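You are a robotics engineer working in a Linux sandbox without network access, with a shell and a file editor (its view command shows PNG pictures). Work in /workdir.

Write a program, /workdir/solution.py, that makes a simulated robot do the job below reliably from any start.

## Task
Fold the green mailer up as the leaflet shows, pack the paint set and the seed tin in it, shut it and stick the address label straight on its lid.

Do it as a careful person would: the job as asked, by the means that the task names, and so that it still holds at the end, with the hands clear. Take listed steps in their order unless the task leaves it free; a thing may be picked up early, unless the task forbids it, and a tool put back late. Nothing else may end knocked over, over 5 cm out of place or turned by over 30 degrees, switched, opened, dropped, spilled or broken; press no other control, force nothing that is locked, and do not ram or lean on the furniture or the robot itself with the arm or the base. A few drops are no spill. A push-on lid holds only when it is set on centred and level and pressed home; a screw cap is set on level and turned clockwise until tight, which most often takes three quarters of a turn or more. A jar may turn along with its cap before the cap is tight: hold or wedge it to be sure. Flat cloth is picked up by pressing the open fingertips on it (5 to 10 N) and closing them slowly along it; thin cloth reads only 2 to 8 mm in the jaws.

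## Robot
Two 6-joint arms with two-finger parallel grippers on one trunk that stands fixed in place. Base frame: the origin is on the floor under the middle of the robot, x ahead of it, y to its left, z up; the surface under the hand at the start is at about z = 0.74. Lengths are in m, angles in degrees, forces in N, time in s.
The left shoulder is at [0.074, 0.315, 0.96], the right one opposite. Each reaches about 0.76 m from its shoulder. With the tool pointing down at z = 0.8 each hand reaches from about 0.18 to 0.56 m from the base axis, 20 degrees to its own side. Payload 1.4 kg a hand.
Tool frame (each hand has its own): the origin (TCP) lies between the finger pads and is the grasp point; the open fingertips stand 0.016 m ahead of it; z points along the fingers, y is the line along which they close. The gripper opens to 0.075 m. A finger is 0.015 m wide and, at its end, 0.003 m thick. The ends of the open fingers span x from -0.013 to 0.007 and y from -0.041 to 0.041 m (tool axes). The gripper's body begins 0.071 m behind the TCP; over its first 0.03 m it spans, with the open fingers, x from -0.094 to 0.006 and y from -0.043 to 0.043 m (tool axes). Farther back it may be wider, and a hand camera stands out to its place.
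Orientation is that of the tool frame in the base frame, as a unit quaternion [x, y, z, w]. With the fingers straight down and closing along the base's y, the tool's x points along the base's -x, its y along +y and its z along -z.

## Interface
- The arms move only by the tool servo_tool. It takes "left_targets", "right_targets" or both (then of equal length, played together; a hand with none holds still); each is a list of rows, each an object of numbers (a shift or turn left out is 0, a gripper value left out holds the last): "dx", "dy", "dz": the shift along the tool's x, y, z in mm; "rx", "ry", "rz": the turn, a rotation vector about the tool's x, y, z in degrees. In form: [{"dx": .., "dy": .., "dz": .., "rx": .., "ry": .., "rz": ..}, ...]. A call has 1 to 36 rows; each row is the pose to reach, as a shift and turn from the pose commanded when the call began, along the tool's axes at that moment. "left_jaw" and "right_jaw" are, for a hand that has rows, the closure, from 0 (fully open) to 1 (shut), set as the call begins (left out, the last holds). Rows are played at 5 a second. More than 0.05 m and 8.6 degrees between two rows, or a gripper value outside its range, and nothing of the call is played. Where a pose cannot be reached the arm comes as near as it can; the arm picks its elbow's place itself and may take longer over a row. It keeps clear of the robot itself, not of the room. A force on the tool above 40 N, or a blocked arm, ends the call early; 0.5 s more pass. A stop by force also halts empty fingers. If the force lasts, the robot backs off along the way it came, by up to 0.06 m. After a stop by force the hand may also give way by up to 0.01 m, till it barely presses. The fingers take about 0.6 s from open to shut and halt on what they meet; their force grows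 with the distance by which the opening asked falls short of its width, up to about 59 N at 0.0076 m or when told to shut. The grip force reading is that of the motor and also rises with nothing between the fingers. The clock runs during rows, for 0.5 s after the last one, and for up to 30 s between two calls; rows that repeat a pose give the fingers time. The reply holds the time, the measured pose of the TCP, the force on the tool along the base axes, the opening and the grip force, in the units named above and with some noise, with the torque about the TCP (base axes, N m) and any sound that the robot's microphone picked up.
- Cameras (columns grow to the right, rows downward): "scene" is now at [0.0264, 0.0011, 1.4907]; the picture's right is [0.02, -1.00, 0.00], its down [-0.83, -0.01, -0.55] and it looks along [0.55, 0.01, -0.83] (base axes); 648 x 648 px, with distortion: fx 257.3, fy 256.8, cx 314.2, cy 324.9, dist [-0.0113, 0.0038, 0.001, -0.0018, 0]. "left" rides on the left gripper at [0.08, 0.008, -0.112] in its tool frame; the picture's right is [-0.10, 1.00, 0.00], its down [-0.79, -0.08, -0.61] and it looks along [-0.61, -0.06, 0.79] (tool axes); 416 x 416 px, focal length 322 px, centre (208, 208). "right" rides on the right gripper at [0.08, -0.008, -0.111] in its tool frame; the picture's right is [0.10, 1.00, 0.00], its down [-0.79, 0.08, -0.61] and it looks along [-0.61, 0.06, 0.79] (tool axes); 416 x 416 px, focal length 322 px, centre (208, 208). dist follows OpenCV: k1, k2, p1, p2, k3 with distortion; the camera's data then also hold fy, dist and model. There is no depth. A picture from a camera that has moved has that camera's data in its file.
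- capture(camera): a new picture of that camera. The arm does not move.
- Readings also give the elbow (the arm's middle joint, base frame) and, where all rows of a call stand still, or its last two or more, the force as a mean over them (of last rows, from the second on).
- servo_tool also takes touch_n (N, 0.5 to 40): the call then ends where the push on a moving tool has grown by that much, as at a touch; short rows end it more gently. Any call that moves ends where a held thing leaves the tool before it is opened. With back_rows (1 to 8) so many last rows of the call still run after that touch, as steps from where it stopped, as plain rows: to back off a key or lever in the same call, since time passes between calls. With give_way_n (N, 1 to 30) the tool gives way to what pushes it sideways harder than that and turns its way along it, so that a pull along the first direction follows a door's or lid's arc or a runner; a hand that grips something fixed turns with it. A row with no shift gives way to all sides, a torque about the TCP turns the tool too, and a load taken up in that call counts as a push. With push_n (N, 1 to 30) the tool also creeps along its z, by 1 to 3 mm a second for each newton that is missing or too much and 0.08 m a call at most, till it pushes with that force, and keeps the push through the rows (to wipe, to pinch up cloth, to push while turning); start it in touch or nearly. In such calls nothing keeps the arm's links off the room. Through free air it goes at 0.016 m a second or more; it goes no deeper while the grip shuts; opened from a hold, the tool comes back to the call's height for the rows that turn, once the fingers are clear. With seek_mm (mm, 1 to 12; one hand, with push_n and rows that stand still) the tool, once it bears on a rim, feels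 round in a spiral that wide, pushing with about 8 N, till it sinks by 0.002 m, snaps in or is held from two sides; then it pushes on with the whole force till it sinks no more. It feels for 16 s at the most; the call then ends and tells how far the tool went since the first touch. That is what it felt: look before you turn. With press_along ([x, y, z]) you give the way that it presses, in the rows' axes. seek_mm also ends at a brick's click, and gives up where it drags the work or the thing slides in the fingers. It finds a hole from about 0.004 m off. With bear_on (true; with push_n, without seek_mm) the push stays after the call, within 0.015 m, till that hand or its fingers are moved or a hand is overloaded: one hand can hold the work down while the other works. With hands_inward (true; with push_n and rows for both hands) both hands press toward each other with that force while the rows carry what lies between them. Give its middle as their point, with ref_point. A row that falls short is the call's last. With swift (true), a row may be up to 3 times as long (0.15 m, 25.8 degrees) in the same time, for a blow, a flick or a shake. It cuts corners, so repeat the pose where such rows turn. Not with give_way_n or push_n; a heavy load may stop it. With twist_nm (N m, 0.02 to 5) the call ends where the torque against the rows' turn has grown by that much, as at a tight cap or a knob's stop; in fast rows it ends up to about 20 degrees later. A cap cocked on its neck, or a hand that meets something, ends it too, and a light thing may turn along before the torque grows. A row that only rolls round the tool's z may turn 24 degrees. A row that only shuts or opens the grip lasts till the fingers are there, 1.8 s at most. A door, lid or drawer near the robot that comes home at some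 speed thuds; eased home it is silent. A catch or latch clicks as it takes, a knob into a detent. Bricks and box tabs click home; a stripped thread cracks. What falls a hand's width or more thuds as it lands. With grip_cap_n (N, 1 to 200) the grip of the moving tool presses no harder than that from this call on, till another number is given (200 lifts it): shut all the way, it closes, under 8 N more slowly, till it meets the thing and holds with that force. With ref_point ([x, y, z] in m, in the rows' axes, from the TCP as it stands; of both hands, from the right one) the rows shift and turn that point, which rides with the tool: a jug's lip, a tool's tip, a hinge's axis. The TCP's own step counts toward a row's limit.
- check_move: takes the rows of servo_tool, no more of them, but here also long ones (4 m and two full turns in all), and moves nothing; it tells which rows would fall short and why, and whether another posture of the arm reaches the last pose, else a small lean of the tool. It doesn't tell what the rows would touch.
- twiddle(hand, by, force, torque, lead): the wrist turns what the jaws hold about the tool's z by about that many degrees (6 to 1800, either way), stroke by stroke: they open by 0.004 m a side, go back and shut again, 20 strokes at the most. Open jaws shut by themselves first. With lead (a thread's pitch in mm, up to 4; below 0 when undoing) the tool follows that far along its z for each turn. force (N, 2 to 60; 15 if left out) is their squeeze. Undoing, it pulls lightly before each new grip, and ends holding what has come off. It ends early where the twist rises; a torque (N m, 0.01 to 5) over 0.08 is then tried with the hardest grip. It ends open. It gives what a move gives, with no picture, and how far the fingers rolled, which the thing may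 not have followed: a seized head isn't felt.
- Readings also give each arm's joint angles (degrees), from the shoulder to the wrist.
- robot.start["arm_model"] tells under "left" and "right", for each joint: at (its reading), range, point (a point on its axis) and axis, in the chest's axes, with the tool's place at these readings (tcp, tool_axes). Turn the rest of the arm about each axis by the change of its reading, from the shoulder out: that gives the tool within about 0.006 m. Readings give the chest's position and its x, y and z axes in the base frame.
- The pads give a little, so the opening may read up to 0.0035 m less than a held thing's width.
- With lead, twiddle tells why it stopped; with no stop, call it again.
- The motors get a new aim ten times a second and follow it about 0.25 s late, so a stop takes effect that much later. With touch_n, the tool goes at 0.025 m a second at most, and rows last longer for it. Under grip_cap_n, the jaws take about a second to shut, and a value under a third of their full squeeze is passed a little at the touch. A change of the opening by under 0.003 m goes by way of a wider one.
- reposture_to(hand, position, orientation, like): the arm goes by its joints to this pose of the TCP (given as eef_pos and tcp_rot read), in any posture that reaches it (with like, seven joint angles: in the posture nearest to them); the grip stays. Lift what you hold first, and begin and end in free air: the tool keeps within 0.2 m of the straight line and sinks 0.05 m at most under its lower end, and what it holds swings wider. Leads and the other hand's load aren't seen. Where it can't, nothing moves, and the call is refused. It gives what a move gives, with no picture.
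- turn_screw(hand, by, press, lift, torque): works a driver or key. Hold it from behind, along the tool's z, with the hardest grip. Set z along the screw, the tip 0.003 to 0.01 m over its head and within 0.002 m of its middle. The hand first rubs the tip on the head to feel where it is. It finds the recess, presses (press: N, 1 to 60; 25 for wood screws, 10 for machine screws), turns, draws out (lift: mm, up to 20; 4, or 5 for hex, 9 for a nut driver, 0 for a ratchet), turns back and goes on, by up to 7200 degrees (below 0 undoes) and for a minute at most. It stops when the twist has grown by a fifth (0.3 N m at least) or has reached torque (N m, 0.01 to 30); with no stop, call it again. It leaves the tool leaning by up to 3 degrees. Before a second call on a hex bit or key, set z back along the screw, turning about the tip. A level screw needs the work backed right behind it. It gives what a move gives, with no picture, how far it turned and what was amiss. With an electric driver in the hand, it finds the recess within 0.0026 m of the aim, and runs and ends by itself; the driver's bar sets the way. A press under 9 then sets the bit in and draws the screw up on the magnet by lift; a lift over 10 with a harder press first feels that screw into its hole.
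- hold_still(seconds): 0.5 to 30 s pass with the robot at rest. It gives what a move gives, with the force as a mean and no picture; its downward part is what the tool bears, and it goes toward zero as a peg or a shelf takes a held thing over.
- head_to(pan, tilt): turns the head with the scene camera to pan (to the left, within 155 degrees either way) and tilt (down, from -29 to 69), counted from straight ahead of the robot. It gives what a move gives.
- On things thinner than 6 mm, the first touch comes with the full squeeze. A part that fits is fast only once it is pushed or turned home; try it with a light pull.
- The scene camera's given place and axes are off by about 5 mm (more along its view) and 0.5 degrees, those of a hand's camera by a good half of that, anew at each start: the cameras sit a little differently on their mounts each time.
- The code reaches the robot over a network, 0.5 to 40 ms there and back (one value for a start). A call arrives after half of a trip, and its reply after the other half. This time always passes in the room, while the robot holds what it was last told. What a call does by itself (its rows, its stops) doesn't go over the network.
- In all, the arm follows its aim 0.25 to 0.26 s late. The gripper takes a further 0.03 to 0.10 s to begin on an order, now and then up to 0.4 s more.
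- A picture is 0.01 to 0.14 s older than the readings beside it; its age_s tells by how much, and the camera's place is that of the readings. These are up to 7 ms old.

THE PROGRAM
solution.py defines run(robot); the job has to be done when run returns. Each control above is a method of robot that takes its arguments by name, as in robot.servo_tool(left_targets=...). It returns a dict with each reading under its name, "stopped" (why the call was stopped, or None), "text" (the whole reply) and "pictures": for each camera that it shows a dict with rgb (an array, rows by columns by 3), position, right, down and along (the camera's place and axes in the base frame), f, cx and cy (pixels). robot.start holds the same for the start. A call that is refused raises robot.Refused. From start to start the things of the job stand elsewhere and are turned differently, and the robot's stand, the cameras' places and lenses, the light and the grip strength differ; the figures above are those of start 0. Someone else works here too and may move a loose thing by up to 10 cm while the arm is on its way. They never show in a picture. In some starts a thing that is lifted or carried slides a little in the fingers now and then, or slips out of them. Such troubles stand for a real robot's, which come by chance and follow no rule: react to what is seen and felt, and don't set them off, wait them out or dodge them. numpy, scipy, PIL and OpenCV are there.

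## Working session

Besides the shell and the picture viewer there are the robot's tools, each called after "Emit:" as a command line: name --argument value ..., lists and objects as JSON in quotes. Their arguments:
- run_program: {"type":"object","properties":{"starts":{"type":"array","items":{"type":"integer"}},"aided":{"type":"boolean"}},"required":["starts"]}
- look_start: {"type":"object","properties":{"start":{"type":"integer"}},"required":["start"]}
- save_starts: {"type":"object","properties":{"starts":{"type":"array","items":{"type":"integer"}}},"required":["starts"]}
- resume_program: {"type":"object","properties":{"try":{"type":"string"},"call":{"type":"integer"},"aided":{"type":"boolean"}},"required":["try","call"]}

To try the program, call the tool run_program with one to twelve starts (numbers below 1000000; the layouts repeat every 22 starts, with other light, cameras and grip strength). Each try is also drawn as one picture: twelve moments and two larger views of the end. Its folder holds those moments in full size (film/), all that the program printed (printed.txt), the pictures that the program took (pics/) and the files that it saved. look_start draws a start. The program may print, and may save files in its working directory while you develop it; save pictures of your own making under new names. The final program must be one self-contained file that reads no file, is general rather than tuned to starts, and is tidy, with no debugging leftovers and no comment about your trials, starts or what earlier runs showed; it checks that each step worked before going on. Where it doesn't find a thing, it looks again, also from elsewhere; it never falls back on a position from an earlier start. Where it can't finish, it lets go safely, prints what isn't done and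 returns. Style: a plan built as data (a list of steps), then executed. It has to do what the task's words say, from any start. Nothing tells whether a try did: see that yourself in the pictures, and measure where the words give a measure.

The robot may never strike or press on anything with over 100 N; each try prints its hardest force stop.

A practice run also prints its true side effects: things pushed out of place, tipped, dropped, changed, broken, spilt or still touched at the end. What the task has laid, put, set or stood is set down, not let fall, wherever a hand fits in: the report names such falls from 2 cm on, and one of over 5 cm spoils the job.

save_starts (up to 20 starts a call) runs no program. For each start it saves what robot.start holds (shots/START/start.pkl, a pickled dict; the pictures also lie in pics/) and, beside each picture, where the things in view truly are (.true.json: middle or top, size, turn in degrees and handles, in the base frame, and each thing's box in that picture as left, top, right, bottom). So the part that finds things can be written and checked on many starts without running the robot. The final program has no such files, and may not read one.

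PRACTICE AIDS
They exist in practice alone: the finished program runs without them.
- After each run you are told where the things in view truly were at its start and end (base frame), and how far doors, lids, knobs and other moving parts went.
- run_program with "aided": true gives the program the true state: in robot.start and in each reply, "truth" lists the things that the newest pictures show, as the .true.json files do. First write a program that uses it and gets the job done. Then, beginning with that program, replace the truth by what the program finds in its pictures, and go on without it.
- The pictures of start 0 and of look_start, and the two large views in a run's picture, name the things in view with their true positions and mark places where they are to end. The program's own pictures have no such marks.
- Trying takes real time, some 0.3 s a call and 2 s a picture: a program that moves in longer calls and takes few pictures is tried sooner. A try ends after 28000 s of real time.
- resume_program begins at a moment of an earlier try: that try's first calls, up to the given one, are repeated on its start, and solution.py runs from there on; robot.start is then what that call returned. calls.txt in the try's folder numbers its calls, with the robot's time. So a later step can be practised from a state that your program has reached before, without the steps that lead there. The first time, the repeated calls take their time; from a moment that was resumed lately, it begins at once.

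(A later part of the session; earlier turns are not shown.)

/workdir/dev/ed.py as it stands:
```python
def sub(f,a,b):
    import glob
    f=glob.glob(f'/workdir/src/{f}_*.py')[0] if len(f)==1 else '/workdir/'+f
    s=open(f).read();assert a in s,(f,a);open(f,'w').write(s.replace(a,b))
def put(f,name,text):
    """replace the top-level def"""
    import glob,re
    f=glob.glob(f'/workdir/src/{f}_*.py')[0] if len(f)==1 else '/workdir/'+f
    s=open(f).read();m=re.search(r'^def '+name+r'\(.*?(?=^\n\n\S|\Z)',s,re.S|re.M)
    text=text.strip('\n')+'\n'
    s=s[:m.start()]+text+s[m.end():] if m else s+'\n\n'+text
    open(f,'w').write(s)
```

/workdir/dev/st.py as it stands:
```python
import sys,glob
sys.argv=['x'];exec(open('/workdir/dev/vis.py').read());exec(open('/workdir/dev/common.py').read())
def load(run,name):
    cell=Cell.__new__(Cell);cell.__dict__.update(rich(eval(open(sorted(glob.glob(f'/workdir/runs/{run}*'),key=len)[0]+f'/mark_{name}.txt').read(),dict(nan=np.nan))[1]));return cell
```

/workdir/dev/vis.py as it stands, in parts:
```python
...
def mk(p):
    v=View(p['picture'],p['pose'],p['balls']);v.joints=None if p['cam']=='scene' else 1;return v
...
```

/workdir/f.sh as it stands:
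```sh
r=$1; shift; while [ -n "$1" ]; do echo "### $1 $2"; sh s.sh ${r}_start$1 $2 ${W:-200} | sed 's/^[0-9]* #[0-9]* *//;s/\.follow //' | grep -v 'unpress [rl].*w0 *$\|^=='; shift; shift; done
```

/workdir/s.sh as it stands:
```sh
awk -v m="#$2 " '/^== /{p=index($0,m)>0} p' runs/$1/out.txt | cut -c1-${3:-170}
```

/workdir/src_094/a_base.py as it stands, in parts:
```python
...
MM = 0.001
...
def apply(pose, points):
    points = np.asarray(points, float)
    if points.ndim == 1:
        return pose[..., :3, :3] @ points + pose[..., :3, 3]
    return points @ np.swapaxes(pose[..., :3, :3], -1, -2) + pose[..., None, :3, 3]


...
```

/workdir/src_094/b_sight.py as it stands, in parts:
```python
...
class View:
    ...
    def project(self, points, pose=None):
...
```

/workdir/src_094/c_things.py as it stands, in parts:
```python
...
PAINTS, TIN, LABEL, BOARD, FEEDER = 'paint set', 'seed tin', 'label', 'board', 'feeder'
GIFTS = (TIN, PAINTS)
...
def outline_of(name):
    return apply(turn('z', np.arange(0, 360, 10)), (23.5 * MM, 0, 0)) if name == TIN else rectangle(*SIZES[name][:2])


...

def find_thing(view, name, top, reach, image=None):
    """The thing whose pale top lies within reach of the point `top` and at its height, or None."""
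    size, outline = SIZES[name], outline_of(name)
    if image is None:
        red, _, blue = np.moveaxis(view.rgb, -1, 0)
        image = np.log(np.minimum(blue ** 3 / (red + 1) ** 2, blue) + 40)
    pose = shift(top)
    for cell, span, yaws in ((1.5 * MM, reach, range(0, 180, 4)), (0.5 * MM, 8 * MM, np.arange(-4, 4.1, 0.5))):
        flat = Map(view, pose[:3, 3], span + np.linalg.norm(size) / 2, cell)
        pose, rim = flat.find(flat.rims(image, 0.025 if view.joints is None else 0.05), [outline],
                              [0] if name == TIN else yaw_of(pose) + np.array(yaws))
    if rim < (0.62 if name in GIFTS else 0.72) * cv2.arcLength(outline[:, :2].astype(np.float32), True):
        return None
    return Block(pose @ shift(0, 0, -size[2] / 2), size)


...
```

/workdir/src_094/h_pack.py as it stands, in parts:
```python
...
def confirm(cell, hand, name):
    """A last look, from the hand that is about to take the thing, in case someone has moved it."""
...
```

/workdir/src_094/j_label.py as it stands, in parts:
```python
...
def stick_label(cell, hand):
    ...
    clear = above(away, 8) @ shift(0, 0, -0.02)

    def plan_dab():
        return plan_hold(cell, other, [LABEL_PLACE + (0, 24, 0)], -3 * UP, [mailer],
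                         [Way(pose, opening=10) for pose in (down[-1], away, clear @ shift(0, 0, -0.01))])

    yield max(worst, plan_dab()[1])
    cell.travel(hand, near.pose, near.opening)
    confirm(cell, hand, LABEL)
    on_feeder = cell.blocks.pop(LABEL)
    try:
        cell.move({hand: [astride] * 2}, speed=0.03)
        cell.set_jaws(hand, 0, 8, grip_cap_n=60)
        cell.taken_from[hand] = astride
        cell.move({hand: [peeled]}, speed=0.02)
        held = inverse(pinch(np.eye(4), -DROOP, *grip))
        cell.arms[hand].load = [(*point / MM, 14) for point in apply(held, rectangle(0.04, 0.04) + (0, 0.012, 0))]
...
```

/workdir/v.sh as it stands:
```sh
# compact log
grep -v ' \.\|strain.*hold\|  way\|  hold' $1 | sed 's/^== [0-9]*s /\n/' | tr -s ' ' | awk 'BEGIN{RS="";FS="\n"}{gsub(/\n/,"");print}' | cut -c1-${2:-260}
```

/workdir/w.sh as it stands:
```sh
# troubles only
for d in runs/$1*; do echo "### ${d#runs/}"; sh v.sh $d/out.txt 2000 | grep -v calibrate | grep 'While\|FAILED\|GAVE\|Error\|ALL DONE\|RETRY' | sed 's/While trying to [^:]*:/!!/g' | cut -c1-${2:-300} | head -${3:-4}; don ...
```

```bash
cd /workdir; sed -i 's/^AH=\[\]/AH=[];_ll=lean_lid;LL=[]\ndef lean_lid(cell,hand):\n    yield from _ll(cell,hand);LL.append(hand)\ndef wing_clear(cell,hand): return hand=="left" or bool(LL)/' dev/sim.py; export OMP_NUM_THREADS=1; (timeout 420 python3 dev/sim.py all 5 > tmp/s5.log 2>&1 &) ; (timeout 420 python3 dev/sim.py all 1 > tmp/s1.log 2>&1 &); cat src/h_pack.py src/i_shut.py src/e_survey.py
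```

```text
# -------------------------------------------------------------------------------------- packing

BERTH = {PAINTS: -42, TIN: 36}           # along the mailer's x


def in_box(cell, point):
    return np.all(np.abs(apply(inverse(cell.mailer.pose), point)[:2]) < (0.085, 0.055))


def look_for(cell, hand, target, find):
    """Looks at the target with the hand's camera, from one side after another, till `find` gives something."""
    for distance, heading, elevation in ((0.27, 180, 70), (0.36, 180, 60), (0.36, 110, 55), (0.36, -110, 55)):
        with suppress(Trouble):
            cell.travel(hand, plan_look(cell, hand, target, distance, heading, elevation), OPEN)
            if found := find(cell.look(hand)):
                return found
    return None


def find_gift(cell, name, near, view):
    """The thing, lying near a point on the floor of the box, the board or the table; or None."""
    def top(point):
        on_board = cell.blocks[BOARD].distance(np.r_[point[:2], TABLE + MM]) <= 0
        return np.r_[point[:2], TABLE + SIZES[name][2] + (CARD * MM if in_box(cell, point) else SIZES[BOARD][2] * on_board)]

    thing = find_thing(view, name, top(near), 0.15)
    return thing and find_thing(view, name, top(thing.top), 0.03)


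def locate(cell, hand, name):
    """Looks for the thing where it should be, then on the board, in the box and on the way between them."""
    yield 0
    board, box = cell.blocks[BOARD].top, cell.mailer.pose[:3, 3]
    for near in (cell.last_seen.pop(name, cell.blocks.get(name, cell.blocks[BOARD]).top), (board + box) / 2, box, board):
        if thing := look_for(cell, hand, near, partial(find_gift, cell, name, near)):
            cell.blocks[name] = thing
            cell.found.add(name)
            if in_box(cell, thing.top):
                cell.packed[name] = Block(inverse(cell.mailer.pose) @ cell.blocks.pop(name).pose, thing.size)
            return
    look_round(cell, bool)
    raise Trouble(f'the {name} is not in sight')


def confirm(cell, hand, name):
    """A last look, from the hand that is about to take the thing, in case someone has moved it."""
    cell.found.discard(name)
    view, known = cell.look(hand), cell.blocks[name]
    thing = find_thing(view, name, known.top, 0.02)
    if not thing or np.linalg.norm(thing.top - known.top) > 7 * MM:
        raise Trouble(f'the {name} has been moved')


def grasp(middle, tilt, lean=0):
    """The tool's pose with its pads on both sides of a thing, leaning back along the thing's x."""
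    return middle @ shift(0, 0, 2.5 * MM) @ turn('x', lean) @ DOWN @ turn('y', -tilt) @ shift(MM, 0, -9 * MM)


def plan_picking(cell, hand, name, pose, tilts=(35, 45, 55)):
    """The ways to hover over the thing at this pose and to take hold of it, and their strain."""
    picks = [above(grasp(pose @ turn('z', yaw), tilt, lean), abs(lean) / 3) for lean in (0, 5, -5, 10, -10)
             for yaw in ((0, 180) if name == PAINTS else range(0, 360, 15)) for tilt in tilts]
    options = [[Way(above(pick, up) @ shift(0, 0, -back * MM), opening=OPEN), Way(pick, opening=OPEN)]
               for pick in picks for up, back in ((60, 0), (25, 40))]
    return best_ways(cell, hand, options, [cell.mailer] * 2, skip=(name, BOARD))


def plan_packing(cell, hand, name):
    """The ways to take hold of the thing and to set it down in the box, and the worst strain."""
    mailer, (_, width, height), plans = cell.mailer, SIZES[name] / MM, []
    for tilt in range(25, 56, 5):
        drops = [[Way(above(grasp(mailer.at(BERTH[name], y, CARD + height / 2) @ turn('z', 90 + yaw), tilt), z), opening=width + 10)
                  for z in (85, 40, 0)] for yaw in (0, -10, 10) for y in ((3, 5) if name == PAINTS else (4, 12, 20))]
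        pick, pick_cost = plan_picking(cell, hand, name, cell.blocks[name].pose, [tilt])
        drop, drop_cost = best_ways(cell, hand, drops, [mailer] * 3, skip=(name,))
        plans.append((pick, drop, max(pick_cost, drop_cost)))
    return min(plans, key=lambda plan: plan[2] + 2 * abs(plan[0][1].pose[2, 1]))


def within_reach(cell, hand, name):
    return name in cell.packed or name in cell.found and plan_picking(cell, hand, name, cell.blocks[name].pose)[1] < 1.5


def draw_nearer(cell, hand, name):
    """Hooks the fingertips behind the thing and draws it to where the hand can take it. The paint
    set is drawn by one end, so that it swings round."""
    block, (length, width, _) = cell.blocks[name], SIZES[name]
    x, y, _ = block.top - cell.arms[hand].foot[:3, 3]
    askew = wrap(np.degrees(np.arctan2(y, x)) - 90 - yaw_of(block.pose))
    facing, share = block.pose @ turn('z', 180 * round(askew / 180) if name == PAINTS else askew), np.linspace(0, 1, 5)
    if name == PAINTS:
        courses = [(facing @ shift(-end, 0, 0) @ turn('z', -np.sign(end) * swing * share) @ shift(end, 0, 0), end)
                   for end in (length / 3, -length / 3) for swing in (30, 50, 70)]
    else:
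        courses = [(facing @ turn('z', veer) @ shift(np.outer(share, (0, -0.05, 0))), 0) for veer in (0, 25, -25)]
    attitudes, plans = ATTITUDES[ATTITUDES[:, 2, 2] < -0.45], []
    for poses, end in courses:
        tips = [apply(pose, (end, width / 2 + gap * MM, 0)) for pose, gap in zip(poses, (22, 12, 8, 5, 3))]
        options = [list(map(Way, stroke)) for stroke in shift(tips) @ attitudes[:, None] @ shift(-TIP)]
        ways, cost = best_ways(cell, hand, options, [cell.mailer] * len(tips), skip=(name, BOARD))
        swept = apply(poses, np.outer((-0.35, 0, 0.35), (length, 0, 0)))
        room = min(thing.distance(swept).min() for key, thing in [*cell.blocks.items(), (None, cell.mailer)] if key not in (name, BOARD))
        off_board = cell.blocks[BOARD].distance(np.r_[poses[-1, :2, 3], TABLE + 4 * MM]) > -3 * MM
        goal = Block(poses[-1], block.size)
        plans.append((cost + min(plan_picking(cell, hand, name, goal.pose)[1], 2) + min(lack(room, 0.01, 0.03), 1) + off_board, cost, ways, goal))
    _, worst, ways, goal = min(plans, key=lambda plan: plan[0])
    yield worst
    cell.travel(hand, above(ways[0].pose, 45), 0)
    cell.found.discard(name)
    cell.move({hand: ways + [above(ways[-1].pose, 35)]}, speed=0.03)
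    cell.blocks[name] = goal
    perform(locate(cell, hand, name))


def take_hold(cell, hand, name, opening):
    cell.set_jaws(hand, 0, 8, grip_cap_n=25)
    if abs(cell.grip(hand) - SIZES[name][1] / MM + 1) > 6:
        cell.set_jaws(hand, opening)
        raise Trouble(f'the fingers have missed the {name}')


def pack(cell, hand, name):
    block, (length, width, _) = cell.blocks[name], SIZES[name] / MM
    (hover, pick), (over, _, drop), worst = plan_packing(cell, hand, name)
    yield worst
    cell.park(OTHER[hand])
    cell.travel(hand, hover.pose, OPEN)
    confirm(cell, hand, name)
    cell.move({hand: [pick] * 2})
    take_hold(cell, hand, name, OPEN)
    held = inverse(pick.pose) @ cell.blocks.pop(name).pose
    cell.taken_from[hand] = pick
    cell.arms[hand].load = [(*apply(held, (x * MM, 0, 0)) / MM, width / 2 + 3) for x in np.linspace(-0.6, 0.6, 5) * (length - width)]
    try:
        cell.move({hand: [above(pick.pose, 15), hover]})
        cell.travel(hand, over.pose)
        if cell.grip(hand) < width - 12:
            raise Trouble(f'the {name} has slipped out of the fingers')
        for height in (50, 8):
            cell.move({hand: [above(drop.pose, height)] * 2})
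            if cell.pose(hand)[2, 3] > cell.aimed(hand)[2, 3] + 9 * MM:
                raise Trouble(f'the {name} does not go down into the box')
        cell.move({hand: [Way(drop.pose, -1.5 * UP)] * 2}, speed=0.02)
    finally:
        cell.last_seen[name] = Block(cell.pose(hand) @ held, block.size).top
    cell.release(hand, drop.opening)
    cell.move({hand: [drop, above(drop.pose, 20) @ shift(0, 0, -5 * MM), over]})
    perform(locate(cell, hand, name))


def berthed(cell, name):
    """Whether the packed thing lies clear of where the flap and the lid's wings come down."""
    x, y, _ = apply(cell.packed[name].pose, outline_of(name)).T / MM
    return np.abs(x).max() < 76 and y.min() > -52


def settle(cell, hand, name):
    """Takes hold of a thing in the box again and moves it to its berth."""
    mailer, block, (_, width, height) = cell.mailer, cell.packed[name], SIZES[name] / MM
    x, y, _ = block.top / MM
    here = mailer.at(x, y, CARD + height / 2) @ turn('z', 90 + wrap(yaw_of(block.pose) - 90, 180) * (name == PAINTS))
    there = mailer.at(BERTH[name], 6, CARD + height / 2) @ turn('z', 90)
    options = [[Way(above(grasp(middle @ shift(along * MM, 0, 0), tilt), z), opening=width + 12)
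                for middle, z in ((here, 85), (here, 40), (here, 0), (there, 1), (there, 85))]
               for along in ((12, 0, 24) if name == PAINTS else (0,)) for tilt in range(5, 56, 5)]
    (over, _, pick, drop, _), worst = best_ways(cell, hand, options, [mailer] * 5, skip=(name,))
    yield worst
    cell.travel(hand, over.pose, over.opening)
    cell.move({hand: [pick] * 2}, speed=0.03)
    with suppress(Trouble):
        take_hold(cell, hand, name, pick.opening)
        cell.move({hand: [drop] * 2}, speed=0.02)
    cell.set_jaws(hand, drop.opening)
    unpress(cell, hand, 85)
    cell.last_seen[name] = there[:3, 3]
    perform(locate(cell, hand, name))


# ------------------------------------------------------------------------------------- shutting

def fold_wing(cell, hand):
    """At first the fingers bear on the wing's edge, which bends the lid least."""
    s, mailer, wing = SIDE[hand], cell.mailer, hand + ' lid wing'
    x, hooked = s * 122, (-s, 1, -0.6)
    entry = [Touch(mailer, wing, spot, point=hooked) for spot in ((s * 150, 165, 22), (x, 165, 10), (x, 165, 0))]
    fold = [Touch(mailer.changed({wing: angle, 'lid': mailer['lid'] + 12 * cos_sin(angle)[0]}), wing,
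                  (x, np.interp(angle, (50, 110), (165, 176)), 0), 2, point=hooked if angle < 60 else None)
            for angle in np.linspace(mailer[wing] + 14, 146, 11)]
    ease = arc(fold[-1].mailer, {wing: 75, 'lid': mailer['lid']}, wing, (x, 176, 0), 0, (x, 176, 10))
    yield from stroke(cell, hand, entry + fold, ease, [(-5, 0), (-5, -10), (-5, 10)], 4.5, 20, slice(-len(ease), None))


def plan_flap(cell, hand, hold, lean):
    """The ways on which the pinched flap is folded while the lid comes to lean back so far, and their strain."""
    s, mailer, most = SIDE[hand], cell.mailer, 89 - lean / 3
    lids = (0, 90 - lean - mailer[BACK])
    stages = [(mailer, 45), (mailer, 0)] + [
        (mailer.changed({FLAP: angle, 'lid': np.interp(angle, (45, most), lids)}), back)
        for angle, back in zip((*np.linspace(mailer[FLAP] + 15, most, 7), 72, 58, 58), (0,) * 9 + (45,))]
    states = [state for state, _ in stages]
    frames = [state.frames()[FLAP] for state in states]
    options = [[Way(frame @ shift(s * x * MM, 42 * MM, 0) @ turn('z', -s * slant) @ turn('x', 90) @ turn('z', roll)
                    @ shift(0, 0, -back * MM)) for frame, (_, back) in zip(frames, stages)]
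               for slant in range(40, 71, 10) for x in (60, 50) for roll in (0, 180)]
    ways, worst = best_ways(cell, hand, options, states, [hold], [FLAP])
    return ways, worst + (lean / 22) ** 2


def fold_flap(cell, hand):
    """Pinches the tuck flap and turns it about its crease, while the lid stays about upright."""
    hold, cost = plan_ridge(cell, OTHER[hand], [cell.mailer, cell.mailer.changed({FLAP: 90})])
    ways, worst = min((plan_flap(cell, hand, hold, lean) for lean in (3, 8, 13, 18)), key=lambda plan: plan[1])
    yield max(worst, cost)
    press(cell, OTHER[hand], hold)
    cell.travel(hand, ways[0].pose, 30)
    cell.move({hand: [ways[1]] * 2})
    cell.set_jaws(hand, 0, 6, grip_cap_n=60)
    cell.move({hand: ways[2:-3]})
    cell.wait(20)
    cell.move({hand: ways[-3:-1]})
    cell.set_jaws(hand, 20)
    cell.move({hand: ways[-1:]})
    unpress(cell, OTHER[hand])


def lower_lid(cell, hand):
    """With the fingertips astride the flap's crease, presses the lid down so that its wings go in."""
    s, mailer = SIDE[hand], cell.mailer
    states = [mailer] + [mailer.changed({'lid': angle}) for angle in np.linspace(mailer['lid'], 80, 9)]
    crests = [apply(state.frames()[FLAP], (s * 15 * MM, 0, 0)) + 20 * MM * UP * (state is mailer) for state in states]
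    pushes = [0] + [np.interp(state['lid'], (10, 30, 80), (5, 3.5, 1.8)) for state in states[1:]]
    attitudes = [turn('z', mailer['yaw']) @ turn('y', s * lean) @ turn('x', nod) @ turn('z', roll) @ DOWN
                 for nod in (0, 10) for lean in (10, 20, 0, 30, 40) for roll in (0, 180)]
    options = [[Way(shift(crest) @ attitude @ shift(0, 0, -15 * MM), -push * UP, 20) for crest, push in zip(crests, pushes)]
               for attitude in attitudes]
    (over, *ways), worst = best_ways(cell, hand, options, states)
    yield worst
    cell.travel(hand, over.pose, over.opening)
    cell.follow(hand, ways, 6, speed=0.035)
    cell.wait(20)
    cell.move({hand: [Way(way.pose) for way in ways[:3:-1]] + [above(ways[4].pose, 25)]})


def push_backed(cell, hand, plan):
    """Goes through the ways that plan(the other hand's ways) gives, while the other hand backs the lid's crease."""
    s, other, back = SIDE[hand], OTHER[hand], cell.mailer.pose[:3, 1]
    stops, cost = plan_stroke(cell, other, [Touch(cell.mailer, BACK, (s * 10, 104, gap), 2, point=(s * 0.7, 0.15, -1))
                                            for gap in (15, 0)], plan([])[0][1:8:2])
    ways, worst = plan(stops)
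    yield max(worst, cost)
    cell.travel(other, stops[0].pose, 0)
    cell.travel(hand, ways[0].pose, ways[0].opening)
    for way in ways:
        given = np.clip((cell.pose(other) - cell.aimed(other))[:3, 3] @ back, 0, 0.01)
        cell.move({hand: [Way(shift(given * back) @ way.pose, way.force)],
                   other: [Way(stops[1].pose, -0.9 * back * (way.force @ back))]}, jaws={hand: way.opening})
    unpress(cell, other, 60)


def curl_flap(cell, hand):
    """With the backs of the fingers, pushes the flap's edge towards the lid's crease: so the flap folds and the lid stays."""
    s, mailer = SIDE[hand], cell.mailer
    rest = min(mailer[FLAP], 62)
    # flap, how far the lid is raised, push, gap
    stages = [(rest, 0, 0, 18), (rest, 0, 0, 0),
              *zip(np.linspace(rest + 11, 118, 6), np.linspace(4, 8, 6), (0.9, 1.6, 2.1, 2.3, 2.3, 2.3), [0] * 6),
              *[(118, 8, 2.3, 0)] * 4, (96, 6, 1.2, 0), (74, 3, 0, 0), (62, 0, 0, 22)]
    states = [mailer.changed({FLAP: flap, 'lid': mailer['lid'] - raised}) for flap, raised, *_ in stages]

    def way(attitude, state, flap, _, push, gap):
        frames = state.frames()
        edge = apply(frames[FLAP], (s * 4 * MM, 56 * MM, 0))
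        towards = unit(apply(frames['lid'], (s * 4 * MM, 0, 0)) - edge)
        return Way(shift(edge - gap * MM * towards) @ attitude @ turn('y', -np.interp(flap, (55, 118), (22, 42)))
                   @ shift(19 * MM, 0, 0), push * towards)

    attitudes = [turn('z', mailer['yaw'] + 90 + s * heading) @ turn('x', s * lean) @ DOWN
                 for lean in (0, 15, -15, 30, -30) for heading in (15, 0, 30, -15, 45)]
    options = [[way(attitude, state, *stage) for state, stage in zip(states, stages)] for attitude in attitudes]
    yield from push_backed(cell, hand, partial(best_ways, cell, hand, options, states, skip=[FLAP]))


def tuck_flap(cell, hand):
    """One fingertip pushes the flap in behind the front wall; the other one then closes on the lid and brings it down."""
    s, mailer = SIDE[hand], cell.mailer
    lid, flap = mailer['lid'], min(mailer[FLAP], 70)
    # lid, flap, the tip's distance from the crease and from the flap, opening, push, drag towards the flap's edge
    stages = [(lid, flap, 43, 15, 68, 0, 0), (lid, flap + 4, 43, 0, 68, 0.8, -0.4), (45, flap / 2 + 41, 42, 0, 68, 1.8, -1.1),
              (45, 83, 42, 0, 68, 2.6, -1.3), (44, 92, 42, 0, 68, 3.2, -1.1), (43, 101, 41, 0, 68, 3.3, -0.7),
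              (43, 108, 41, 0, 61, 3.2, -0.3), (48, 108, 41, 0, 54, 3.2, -0.2), (53, 108, 41, 0, 47, 3.1, 0.1),
              (58, 108, 41, 0, 47, 3.1, 0.5), (63, 107, 41, 0, 47, 3, 0.8), (68, 104, 36, 0, 42, 2.2, 1.1),
              (72, 98, 28, 3, 37, 0, 1.3), (77, 95, 19, 5, 30, -0.4, 1.4), (73, 98, 0, 22, 36, 0, 0)]
    states = [mailer.changed({'lid': row[0], FLAP: row[1]}) for row in stages]

    def way(lean, roll, frames, spot, gap, opening, push, drag):
        tip = apply(frames[FLAP], np.array([s * 4, spot, -CARD / 2 - gap]) * MM)
        nod = 63 - np.degrees(np.arcsin(frames['lid'][2, 1]))
        return Way(shift(tip) @ turn('z', mailer['yaw']) @ turn('x', nod) @ shift(0, opening / 2 * MM, lean / 11 * MM)
                   @ turn('y', s * lean) @ turn('z', roll) @ DOWN @ shift(0, 0, -16 * MM),
                   frames[FLAP][:3, :3] @ (0, drag, push), opening)

    options = [[way(lean, roll, state.frames(), *row[2:]) for state, row in zip(states, stages)]
               for lean in (10, 20, 0, 30, 40) for roll in (0, 180)]
    yield from push_backed(cell, hand, partial(best_ways, cell, hand, options, states, skip=[FLAP]))


def square_walls(cell, hand):
    """Presses the front and back walls upright, in case they have come to lean outwards."""
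    s = SIDE[hand]
    touches = [Touch(cell.mailer, FRONT, (s * 10, -100, gap), push, point=(-s * 0.5, 0.4, -1))
               for gap, push in ((22, 0), (3, 0), (0, 2), *[(0, 4)] * 3, (3, 0), (22, 0))]
    yield from push_backed(cell, hand, partial(plan_stroke, cell, hand, touches))


def press_lid(cell, hand):
    mailer, spot = cell.mailer, (SIDE[hand] * 10, 215, 0)
    down = arc(mailer, {'lid': 182 - mailer[BACK], FLAP: 88}, 'lid', spot, (2, 4), step=6)
    ways, worst = plan_stroke(cell, hand, [Touch(mailer, 'lid', (*spot[:2], 15))] + down)
    yield worst
    cell.travel(hand, ways[0].pose, 0)
    cell.follow(hand, ways[1:], 8, speed=0.03)
    cell.wait(30)
    unpress(cell, hand, 50)


# --------------------------------------------------------------------------------------- survey

def look_round(cell, wanted):
    """Notes what the head sees on the table, from further places till `wanted(view)` holds."""
    cell.park()
    for pan, tilt in ((0, 58), (20, 50), (-20, 50), (0, 66)):
        cell.reply = cell.robot.head_to(pan=pan, tilt=tilt)
        view = cell.look('scene')
        cell.table_edge, things = find_surroundings(view)
        cell.blocks.update({name: thing for name, thing in things.items() if name not in cell.packed})
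        if wanted(view):
            return view
    raise Trouble('the mailer, the board, the label and the leaflet are not all in sight')


def survey(cell):
    """Finds everything, and from the flat mailer's known size how the head's camera sits."""
    yield 0
    view = look_round(cell, lambda view: {BOARD, LABEL, 'leaflet'} <= set(cell.blocks) and find_blank(view))
    given, blank = view.pose, find_blank(view)

    def model(numbers):
        return ([given @ rigid(numbers[:3] * MM, numbers[3:6])],
                blank.changed({key: blank[key] + n for key, n in zip(('x', 'y', 'yaw'), numbers[6:])}))

    numbers, _ = fit_rims([view], model, [4, 4, 6, 0.5, 0.5, 0.5, 20, 20, 10], (6, 3, 2, 2))
    cell.mailer = model(numbers)[1]
    cell.scene_error = cell.scene_error @ inverse(given) @ view.pose


def calibrate(cell, hand):
    """Learns what the arm's readings miss from its camera's pictures of the flat mailer."""
    yield 0
    arm, random, count = cell.arms[hand], RANDOM, 6000
    poses = (shift(cell.mailer.at(0, 50, 0)[:3, 3] + random.uniform((-0.15, -0.17, 0.06), (0.1, 0.17, 0.15), (count, 3)))
             @ turn('z', random.uniform(-130, 130, count)) @ DOWN
             @ turn('y', random.uniform(-30, 40, count)) @ turn('x', random.uniform(-50, 50, count)))
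    q = arm.joints(poses)
    frames = cell.mailer.stack()
    rims = apply(inverse(poses @ cell.mounts[hand]), placed(frames, RIM_PANEL, RIM_POINT)[RIM_ACROSS < 0])
    right, down = np.moveaxis(rims[..., :2] / np.maximum(rims[..., 2:], 1e-3), -1, 0)
    seen = ((np.abs(right) < 0.6) & (down > -0.6) & (down < 0.1)).sum(1)
    q = q[(arm.slack(q) > 6) & (cell.room(hand, q, 0, cell.mailer) > 0.04) & (seen > 90)]
    chosen = [cell.aim[hand]]
    for _ in range(13):
        chosen.append(q[np.linalg.norm((q[:, None] - chosen) * [2, 2, 1, 1, 1.5, 0.6], axis=2).min(1).argmax()])
    views = []
    for q in sorted(chosen[1:], key=lambda q: q[5]):
        cell.travel(hand, arm.pose(q), 0)
        views.append(cell.look(hand))
    cell.park(hand)
    before, cell.mailer = cell.mailer, fit_mailer([cell.look('scene')], cell.mailer, [])
    if np.abs(before.pose - cell.mailer.pose)[:3, 3].max() > 3 * MM:
        raise Trouble('the mailer has been moved')
    cell.mailer, q = before, np.array([view.joints for view in views])
    error, agreeing = fit_rims(views, lambda numbers: (cell.eye(hand, q, numbers), cell.mailer),
                               arm.SPREAD, (60, 60, 40, 20, 12, 6, 4, 3))
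    if np.median(agreeing) < 50:
        raise Trouble(f"the {hand} hand's pictures do not match the mailer")
    arm.error = error
```

```bash
cd /workdir; sh w.sh 094 200 16; cat src/*.py > tmp/final.py; awk 'length>130' tmp/final.py | wc -l;  awk 'length>120' tmp/final.py | wc -l; python3 -m pyflakes tmp/final.py 2>&1 | head; python3 - <<'E'
import ast,re,collections
s=open('/workdir/tmp/final.py').read();t=ast.parse(s)
names=set()
for n in ast.walk(t):
    if isinstance(n,(ast.FunctionDef,ast.ClassDef)): names.add(n.name)
    if isinstance(n,ast.Name) and isinstance(n.ctx,ast.Store): names.add(n.id)
    if isinstance(n,ast.alias): names.add(n.asname or n.name)
c=collections.Counter(re.findall(r'\w+',s));print([n for n in names if c[n]<2])
for f in ast.walk(t):
    if isinstance(f,ast.FunctionDef):
        st={n.id for n in ast.walk(f) if isinstance(n,ast.Name) and isinstance(n.ctx,ast.Store)}|{a.arg for a in f.args.args};ld={n.id for n in ast.walk(f) if isinstance(n,ast.Name) and isinstance(n.ctx,ast.Load)}
        if st-ld-{'_','self'}: print(f.name,st-ld-{'_','self'})
E
```

```text
### 094_start45
#1530 press_label  strain 0.0  seen |ALL DONE 2482 cpu 419
### 094_start46
#528 fold_ear right back wall  strain 2.8 -> slide 400 30 -90 (24s) tow [-126, -21] [191, -1] 2x -> 402 25 -92 seen y=24 yaw=-92 B=77 Li=1 | seen x=405 y=31 yaw=-86 Lo=3 Li=-7 | seen | FAILED
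#596 fold_ear right back wall RETRY strain 1.5 -> slide 400 50 -85 (42s) tow [-190, -1] [190, 0] 2x -> 400 48 -85 seen x=400 y=49 | seen B=72 Rbe=91 |
#1306 tuck_flap left  strain 1.0  seen x=400 lid=48 tuck=103 | doubt98 seen F=103 tuck=72 | FAILED
#1353 tuck_flap left RETRY strain 1.1  stop 2203.3 stopped in row 2 (left hand): the held thing left the tool; the commanded pose is now the ['tuck_flap', 'push_backed'] seen x=384 y=42 tuck=103 | dou
#1404 tuck_flap left RETRY strain 1.1 -> slide 430 -10 -100 (2s) tow [-97, 0] [97, 0] 4x -> 430 -10 -102 seen x=429 y=-11 yaw=-104 | stop 2296.0 stopped in row 2 (left hand): the held thing left the t
#1592 press_label  strain 0.0  seen lid=88 |ALL DONE 2574 cpu 462
### 094_start47
#859 pack left seed tin  strain 0.6 !! the seed tin has been moved at Trouble perform pack confirm seen | FAILED
#875 locate left seed tin RETRY
#878 pack left seed tin RETRY strain 0.6  seen |
#1351 press_label  strain 0.0  seen |ALL DONE 2213 cpu 341
### 094_start49
#1542 locate_label right !! the label is not on its feeder at Trouble perform locate_label FAILED
#1566 locate_label right RETRY!! the label is not on its feeder at Trouble perform locate_label FAILED
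#1588 locate_label right RETRY!! the label is not on its feeder at Trouble perform locate_label FAILED
#1610 locate_label right RETRY!! the label is not on its feeder at Trouble perform locate_label FAILEDGAVE UP find the label
### 094_start51
#773 roll_side left  strain 0.6  seen x=395 y=-21 yaw=-86 Lfe=94 Lbe=92 Lt=80 Li=118 Rbe=72 | seen Lfe=112 Lt=32 | FAILED
#853 roll_side left RETRY strain 0.5  stop 1445.7 stopped in row 3 (right hand): the force on the tool passed its limit at 40 N (the reading ['roll_side', 'squeeze_side'] sound 1453.3 heard: click, cl
#1438 locate_label right !! the label is not on its feeder at Trouble perform locate_label FAILED
#1462 locate_label right RETRY!! the label is not on its feeder at Trouble perform locate_label FAILED
#1484 locate_label right RETRY!! the label is not on its feeder at Trouble perform locate_label FAILED
#1506 locate_label right RETRY!! the label is not on its feeder at Trouble perform locate_label FAILEDGAVE UP find the label
### 094_start52
#479 fold_ear right back wall  strain 1.0  seen x=408 y=-11 yaw=-93 B=83 | seen | FAILED
#517 fold_ear right back wall RETRY strain 1.0 -> slide 400 0 -90 (11s) tow [-191, 0] [190, -1] 1x -> 403 -3 -91 seen x=401 y=-3 | seen B=75 Rbe=84 |
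#1391 press_label  strain 0.0  seen |ALL DONE 2273 cpu 377
### 094_start54
#697 raise_side right  strain 3.5 -> slide 400 -10 -90 (7s)!! right hand would fall short: row 3, 4, 5, 6, 7 (row 3: the arm would meet the other arm; short by 0.009 m and 0.0 degrees; another posture
#1260 stick_label right  strain 5.1 -> slide 430 -10 -90 (1s) tow [-97, 0] [97, 0] 3x -> 425 -9 -92 seen x=426 y=-9 |!! the label has been moved at Trouble perform stick_label confirm seen | FAILED
#1307 locate_label right RETRY
#1310 stick_label right RETRY strain 2.5 -> slide 430 10 -85 (3s) tow [-97, 0] [97, 0] 2x -> 429 10 -86 seen y=10 yaw=-85 | seen |
#1373 press_label  strain 0.0  seen |ALL DONE 2286 cpu 418
### 094_start55
#1363 press_label  strain 0.0  seen |ALL DONE 2217 cpu 342
### 094_start56
#1348 press_label  strain 0.0  seen |ALL DONE 2235 cpu 343
### 094_start58
#1322 stick_label right  strain 1.8 -> slide 430 -10 -90 (1s) tow [-97, 0] [97, 0] 3x -> 426 -13 -92 seen x=426 y=-12 yaw=-91 |!! the label has been moved at Trouble perform stick_label confirm seen |
#1371 locate_label right RETRY
#1374 stick_label right RETRY strain 1.0 (1s) seen |
#1419 press_label  strain 0.0  seen |ALL DONE 2257 cpu 353
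### 094_start60
#661 raise_side left  strain 1.0  seen y=-8 F=81 Lo=50 Lt=32 Lw=14 | seen Lt=0 | FAILED
#709 raise_side left RETRY strain 0.8 (4s) stop 1228.9 stopped in row 3 (left hand): the force on the tool passed its limit at 40 N (the readings ['raise_side', 'follow'] seen y=-12 Lt=32 Li=30 Lw=9 |
#825 raise_side right  strain 1.0  seen x=405 y=-3 Rfe=87 Ro=35 Rt=32 Ri=5 | seen Rt=0 | FAILED
#871 prise_side right RETRY strain 3.3 (22s) seen Ro=14 Ri=41 |
#906 raise_side right RETRY strain 2.8 -> slide 400 -10 -90 (45s) tow [-90, 11] 2x -> 400 -11 -91 seen x=399 y=-10 yaw=-91 Rfe=91 | seen y=16 yaw=-95 Ro=21 Rt=32 | seen Rt=0 | FAILED
#986 raise_side right RETRY strain 2.1 -> slide 380 -40 -85 (57s) tow [-90, 11] 3x -> 382 -36 -87 seen x=382 y=-36 yaw=-87 | seen y=-0 yaw=-90 Ro=24 Rt=32 Ri=31 | seen Rt=0 | FAILED
#1063 raise_side right RETRY strain 2.0 -> slide 400 -10 -90 (60s) tow [-90, 11] 0x -> 397 -12 -91 seen x=399 y=-11 Ri=28 | seen y=20 yaw=-94 Ro=30 Rt=32 Ri=23 | seen Rt=0 | FAILEDGAVE UP raise the ri
### 094_start61
#483 fold_ear right back wall  strain 1.4 -> slide 400 40 -90 (23s) tow [-190, -1] [190, -1] 3x -> 395 36 -93 seen x=395 y=37 yaw=-93 Li=-6 | seen x=402 y=41 yaw=-88 B=62 Li=-1 | seen | FAILED
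#556 fold_ear right back wall RETRY strain 0.8 (10s) seen B=75 Li=-5 Rbe=90 |
#838 fold_ear right front wall RETRY strain 0.4  seen Rfe=88 |
#1429 press_label  strain 0.0  seen |ALL DONE 2422 cpu 429
16
60
python3.13: No module named pyflakes
['__missing__', 'run']
__missing__ {'key'}
```

```bash
cd /workdir; W=150 sh f.sh 094 52 479 61 483 | grep -v '^.tow' | cut -c1-190; cat > tmp/q2.py <<'E'
exec(open('/workdir/dev/st.py').read())
import re,os
from PIL import Image
ims=[]
for run in ('094_start54','094_start58','094_start45','094_start47'):
    r='runs/'+run;t=open(r+'/out.txt').read();M=[(int(n),s) for n,s in re.findall(r'== \d+s #(\d+) (.*)',t)]
    P=pickle.load(open(r+'/views.pkl','rb'));F=sorted([f for f in os.listdir(f'{r}/pics') if f.endswith('png')],key=lambda f:int(f.split('_')[0]));F=F[len(F)-len(P):]
    for (n0,s),(n,_) in zip(M,M[1:]):
        if 'stick' not in s: continue
        c=load(run,n0);top=c.blocks[LABEL].top
        C=[(np.linalg.norm(p['pose'][:3,3]-top),f,p) for f,p in zip(F,P) if p['cam']=='right' and n0<p['n']<=n and 'watch' not in p]
        _,f,p=min(C,key=lambda c:c[0]);im=np.array(Image.open(f'{r}/pics/{f}').convert('RGB'));p['picture']['rgb']=im;v=mk(p)
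        th=find_thing(v,LABEL,top,0.02);print(run,n0,f,th and np.round((th.top-top)/MM))
        im=im.copy();cv2.polylines(im,[v.project(apply(c.blocks[LABEL].pose,outline_of(LABEL))).astype(np.int32)],True,(255,0,0));ims.append(im)
Image.fromarray(np.vstack([np.hstack(ims[:3]),np.hstack(ims[3:6])])).save('tmp/a.png')
E
python3 tmp/q2.py
```

```text
### 52 479
   way2 0.9 [lean20@60 cam@-88] J4:8 Rw#17:7 ap61 sag8
   way3 0.6 [lean50@-30 cam@-72] J3:41 Rbe#6:6 ap85 sag9
fold_ear strain 0.97 hold [lean20@-90 cam@-122] [-30. -18.] push [lean30@-45 cam@-108] [lean50@-45 cam@-102] [lean60@-39 cam@-132] [lean40@-54 cam@-12
  strain 1.0 
.press l[-30,-23,4] e[1,-5,-3] F[-0.4,0.2,-14.5] w0 
r[144,79,11] e[12,1,-1] F[-2.0,-0.4,-1.1] w0 
r[144,60,14] e[12,-7,-1] F[-2.0,-0.0,-0.3] w0 
r[136,56,16] e[2,-1,-1] F[-0.8,0.2,-1.2] w0 
r[131,41,19] e[2,0,0] F[-1.2,0.7,-1.3] w0 
r[121,29,22] e[0,-1,1] F[-0.4,0.3,-0.5] w0 
r[109,19,19] e[0,-1,-2] F[0.1,-0.1,0.0] w0 
r[97,14,20] e[2,-3,-2] F[-2.0,1.4,-1.8] w0 
r[76,20,27] e[-5,3,6] F[-0.7,0.3,-0.3] w0 
r[67,25,22] e[-1,3,2] F[-0.1,0.0,-0.2] w0 
r[59,31,20] e[1,1,1] F[-0.7,0.3,-0.3] w0 
.wait l[-31,-22,3] e[-1,-4,-3] F[-0.2,-0.0,-14.4] w0 r[59,31,20] e[1,1,1] F[-0.9,0.5,-0.5] w0 
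.stroke r[118,22,20] e[1,1,0] F[-0.8,0.7,-1.4] w0 
.unpress l[-31,-17,33] e[0,1,1] F[0.4,0.1,-0.8] w1 
  seen x=408 y=-11 yaw=-93 B=83 |
  seen |
  FAILED
### 61 483
   way1 1.1 [lean50@-30 cam@-53] J3:32 Rw#21:2 ap81 sag0
   way2 1.1 [lean50@-15 cam@-57] J3:39 Rw#21:2 ap93 sag8
fold_ear strain 1.43 hold [lean20@-90 cam@-122] [-30. -18.] push [lean50@-45 cam@-68] [lean60@-26 cam@-92] [lean60@-26 cam@-118] [lean40@-36 cam@-133]
  strain 1.4 -> slide 400 40 -90 (23s)
  tow [-190, -1] [190, -1] 3x -> 395 36 -93
  seen x=395 y=37 yaw=-93 Li=-6 |
fold_ear strain 0.62 hold [lean20@-90 cam@-122] [-30. -18.] push [lean50@-45 cam@-68] [lean60@-39 cam@-107] [lean60@-39 cam@-132] [lean40@-36 cam@-133
.press l[-30,-21,7] e[0,-4,1] F[-0.1,0.6,-16.3] w0 
r[142,91,16] e[10,12,4] F[-2.2,-2.5,-3.3] w0 
r[141,82,22] e[9,13,8] F[-2.4,-3.8,-4.4] w0 
r[129,41,16] e[-5,-19,-1] F[-0.1,0.1,-0.4] w0 
r[130,42,20] e[0,-1,0] F[-0.2,0.0,-0.2] w0 
r[122,29,20] e[1,-1,-2] F[-1.1,0.8,-0.5] w0 
r[108,21,24] e[-1,0,1] F[-0.6,0.2,-0.8] w0 
r[95,15,21] e[-1,-1,-1] F[0.6,-0.4,0.5] w0 
r[80,17,20] e[-1,0,-1] F[1.4,-0.5,1.2] w0 
r[70,23,21] e[2,2,0] F[-1.6,0.4,-1.2] w0 
r[59,37,24] e[0,7,5] F[-1.0,0.6,-0.3] w0 
.wait l[-32,-19,8] e[-2,-1,1] F[0.2,0.1,-15.9] w0 r[59,36,24] e[0,7,5] F[-0.9,0.5,-0.2] w0 
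.stroke r[118,22,19] e[0,0,0] F[-0.8,0.6,-1.2] w0 
  seen x=402 y=41 yaw=-88 B=62 Li=-1 |
  seen |
  FAILED
094_start54 1260 1343_right.png None
094_start54 1310 1390_right.png [ 2. -1.  0.]
094_start58 1322 1400_right.png [ 5. -5.  0.]
094_start58 1374 1421_right.png [ 5. -4.  0.]
094_start45 1478 1528_right.png [4. 0. 0.]
094_start47 1275 1359_right.png [-2. -1.  0.]
```

View /workdir/tmp/a.png

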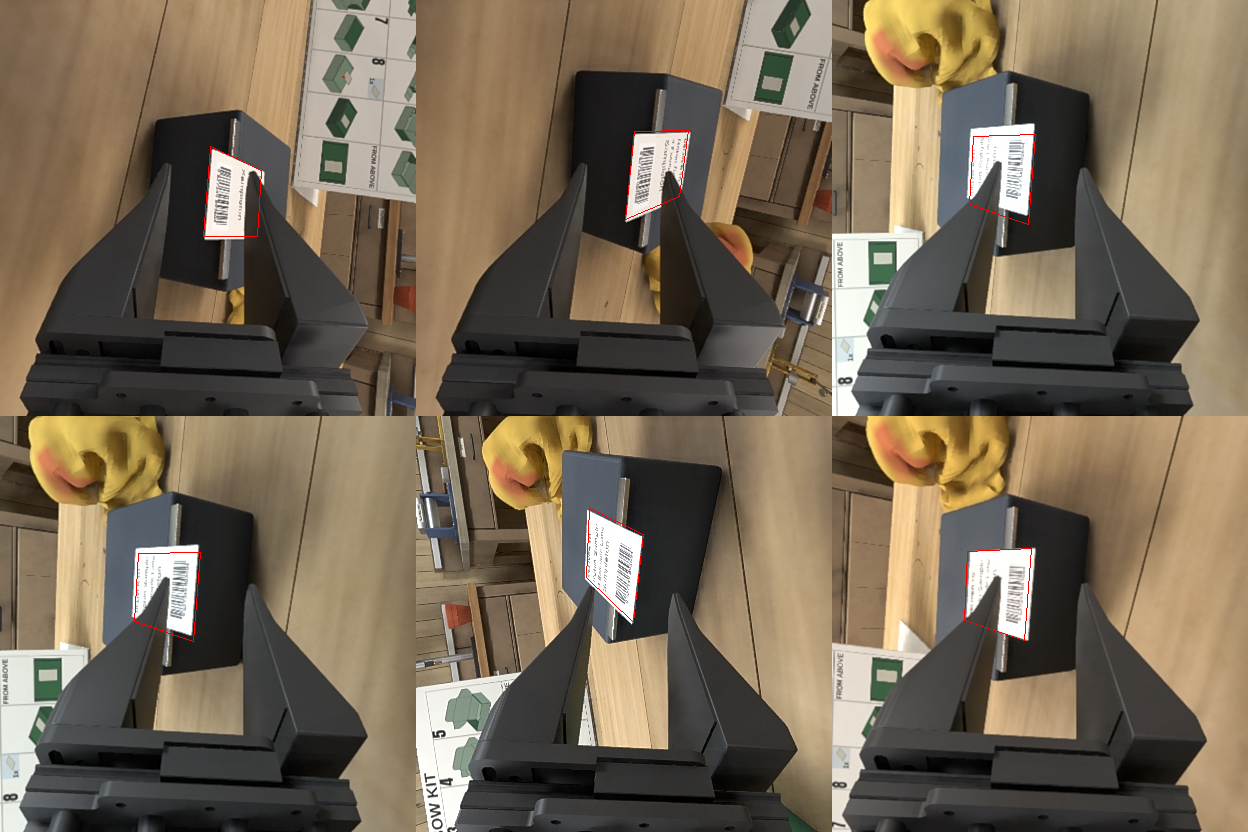

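```bash
cd /workdir; cat > tmp/e.py <<'E'
exec(open('/workdir/dev/ed.py').read())
sub('c','''def find_thing(view, name, top, reach, image=None):
    """The thing whose pale top lies within reach of the point `top` and at its height, or None."""''','''def find_thing(view, name, top, reach, image=None, hidden=0):
    """The thing whose pale top lies within reach of the point `top` and at its height, or None.
    `hidden` is the share of it that a finger may cover."""''')
sub('c',"(0.62 if name in GIFTS else 0.72) * cv2","(0.62 if name in GIFTS else 0.72) * (1 - hidden) * cv2")
sub('h',"def confirm(cell, hand, name):","def confirm(cell, hand, name, tolerance=7 * MM, hidden=0):")
sub('h',"find_thing(view, name, known.top, 0.02)","find_thing(view, name, known.top, 0.02, hidden=hidden)")
sub('h',"known.top) > 7 * MM:","known.top) > tolerance:")
sub('j',"confirm(cell, hand, LABEL)","confirm(cell, hand, LABEL, 11 * MM, 0.3)")
E
python3 tmp/e.py; sed -i 's/top,0.02)/top,0.02,hidden=0.3)/; s/;print(run,n0,f,th and np.round((th.top-top)\/MM))/;print(run,n0,f,th and np.round((th.top-top)\/MM),[(lambda t:t and round(np.linalg.norm(t.top-top-d)\/MM))(find_thing(v,LABEL,top+d,0.02,hidden=0.3)) for d in np.array([(.03,0,0),(-.03,0,0),(0,.03,0),(0,-.03,0),(.06,0,0),(0,.07,0)])])/' tmp/q2.py; python3 tmp/q2.py; cat tmp/s5.log tmp/s1.log; for n in 5 1; do sh v.sh tmp/sim$n.txt 160; done
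```

```text
094_start54 1260 1343_right.png [ -8. -15.   0.] [30, 27, 46, 17, 70, None]
094_start54 1310 1390_right.png [ 2. -1.  0.] [28, 32, 31, 29, 58, None]
094_start58 1322 1400_right.png [ 5. -5.  0.] [26, 35, 36, 25, 56, None]
094_start58 1374 1421_right.png [ 5. -4.  0.] [26, 35, 34, 26, 56, None]
094_start45 1478 1528_right.png [4. 0. 0.] [26, 34, 30, 30, 56, 70]
094_start47 1275 1359_right.png [-2. -1.  0.] [32, 28, 31, 29, None, None]
#0 survey 
#0 calibrate left 
#0 calibrate right 
#0 prise_wing left  strain 4.9 -> slide 340 0 -90 (1s) tow [50, -87] [-36, 255] 6x -> 470 110 165 tow [-50, -88] [35, 255] 3x -> 467 100 -155 tow [-189, -1] [19
#116 crease_front left 
#0 survey 
#0 calibrate left 
#0 calibrate right 
#0 prise_wing left  strain 3.3 -> slide 340 -10 -90 (1s) tow [35, 255] [-51, -88] 6x -> 450 -20 -15 tow [-36, 255] [50, -88] 3x -> 380 70 -65 tow [-36, 254] [19
#110 crease_front left 
```

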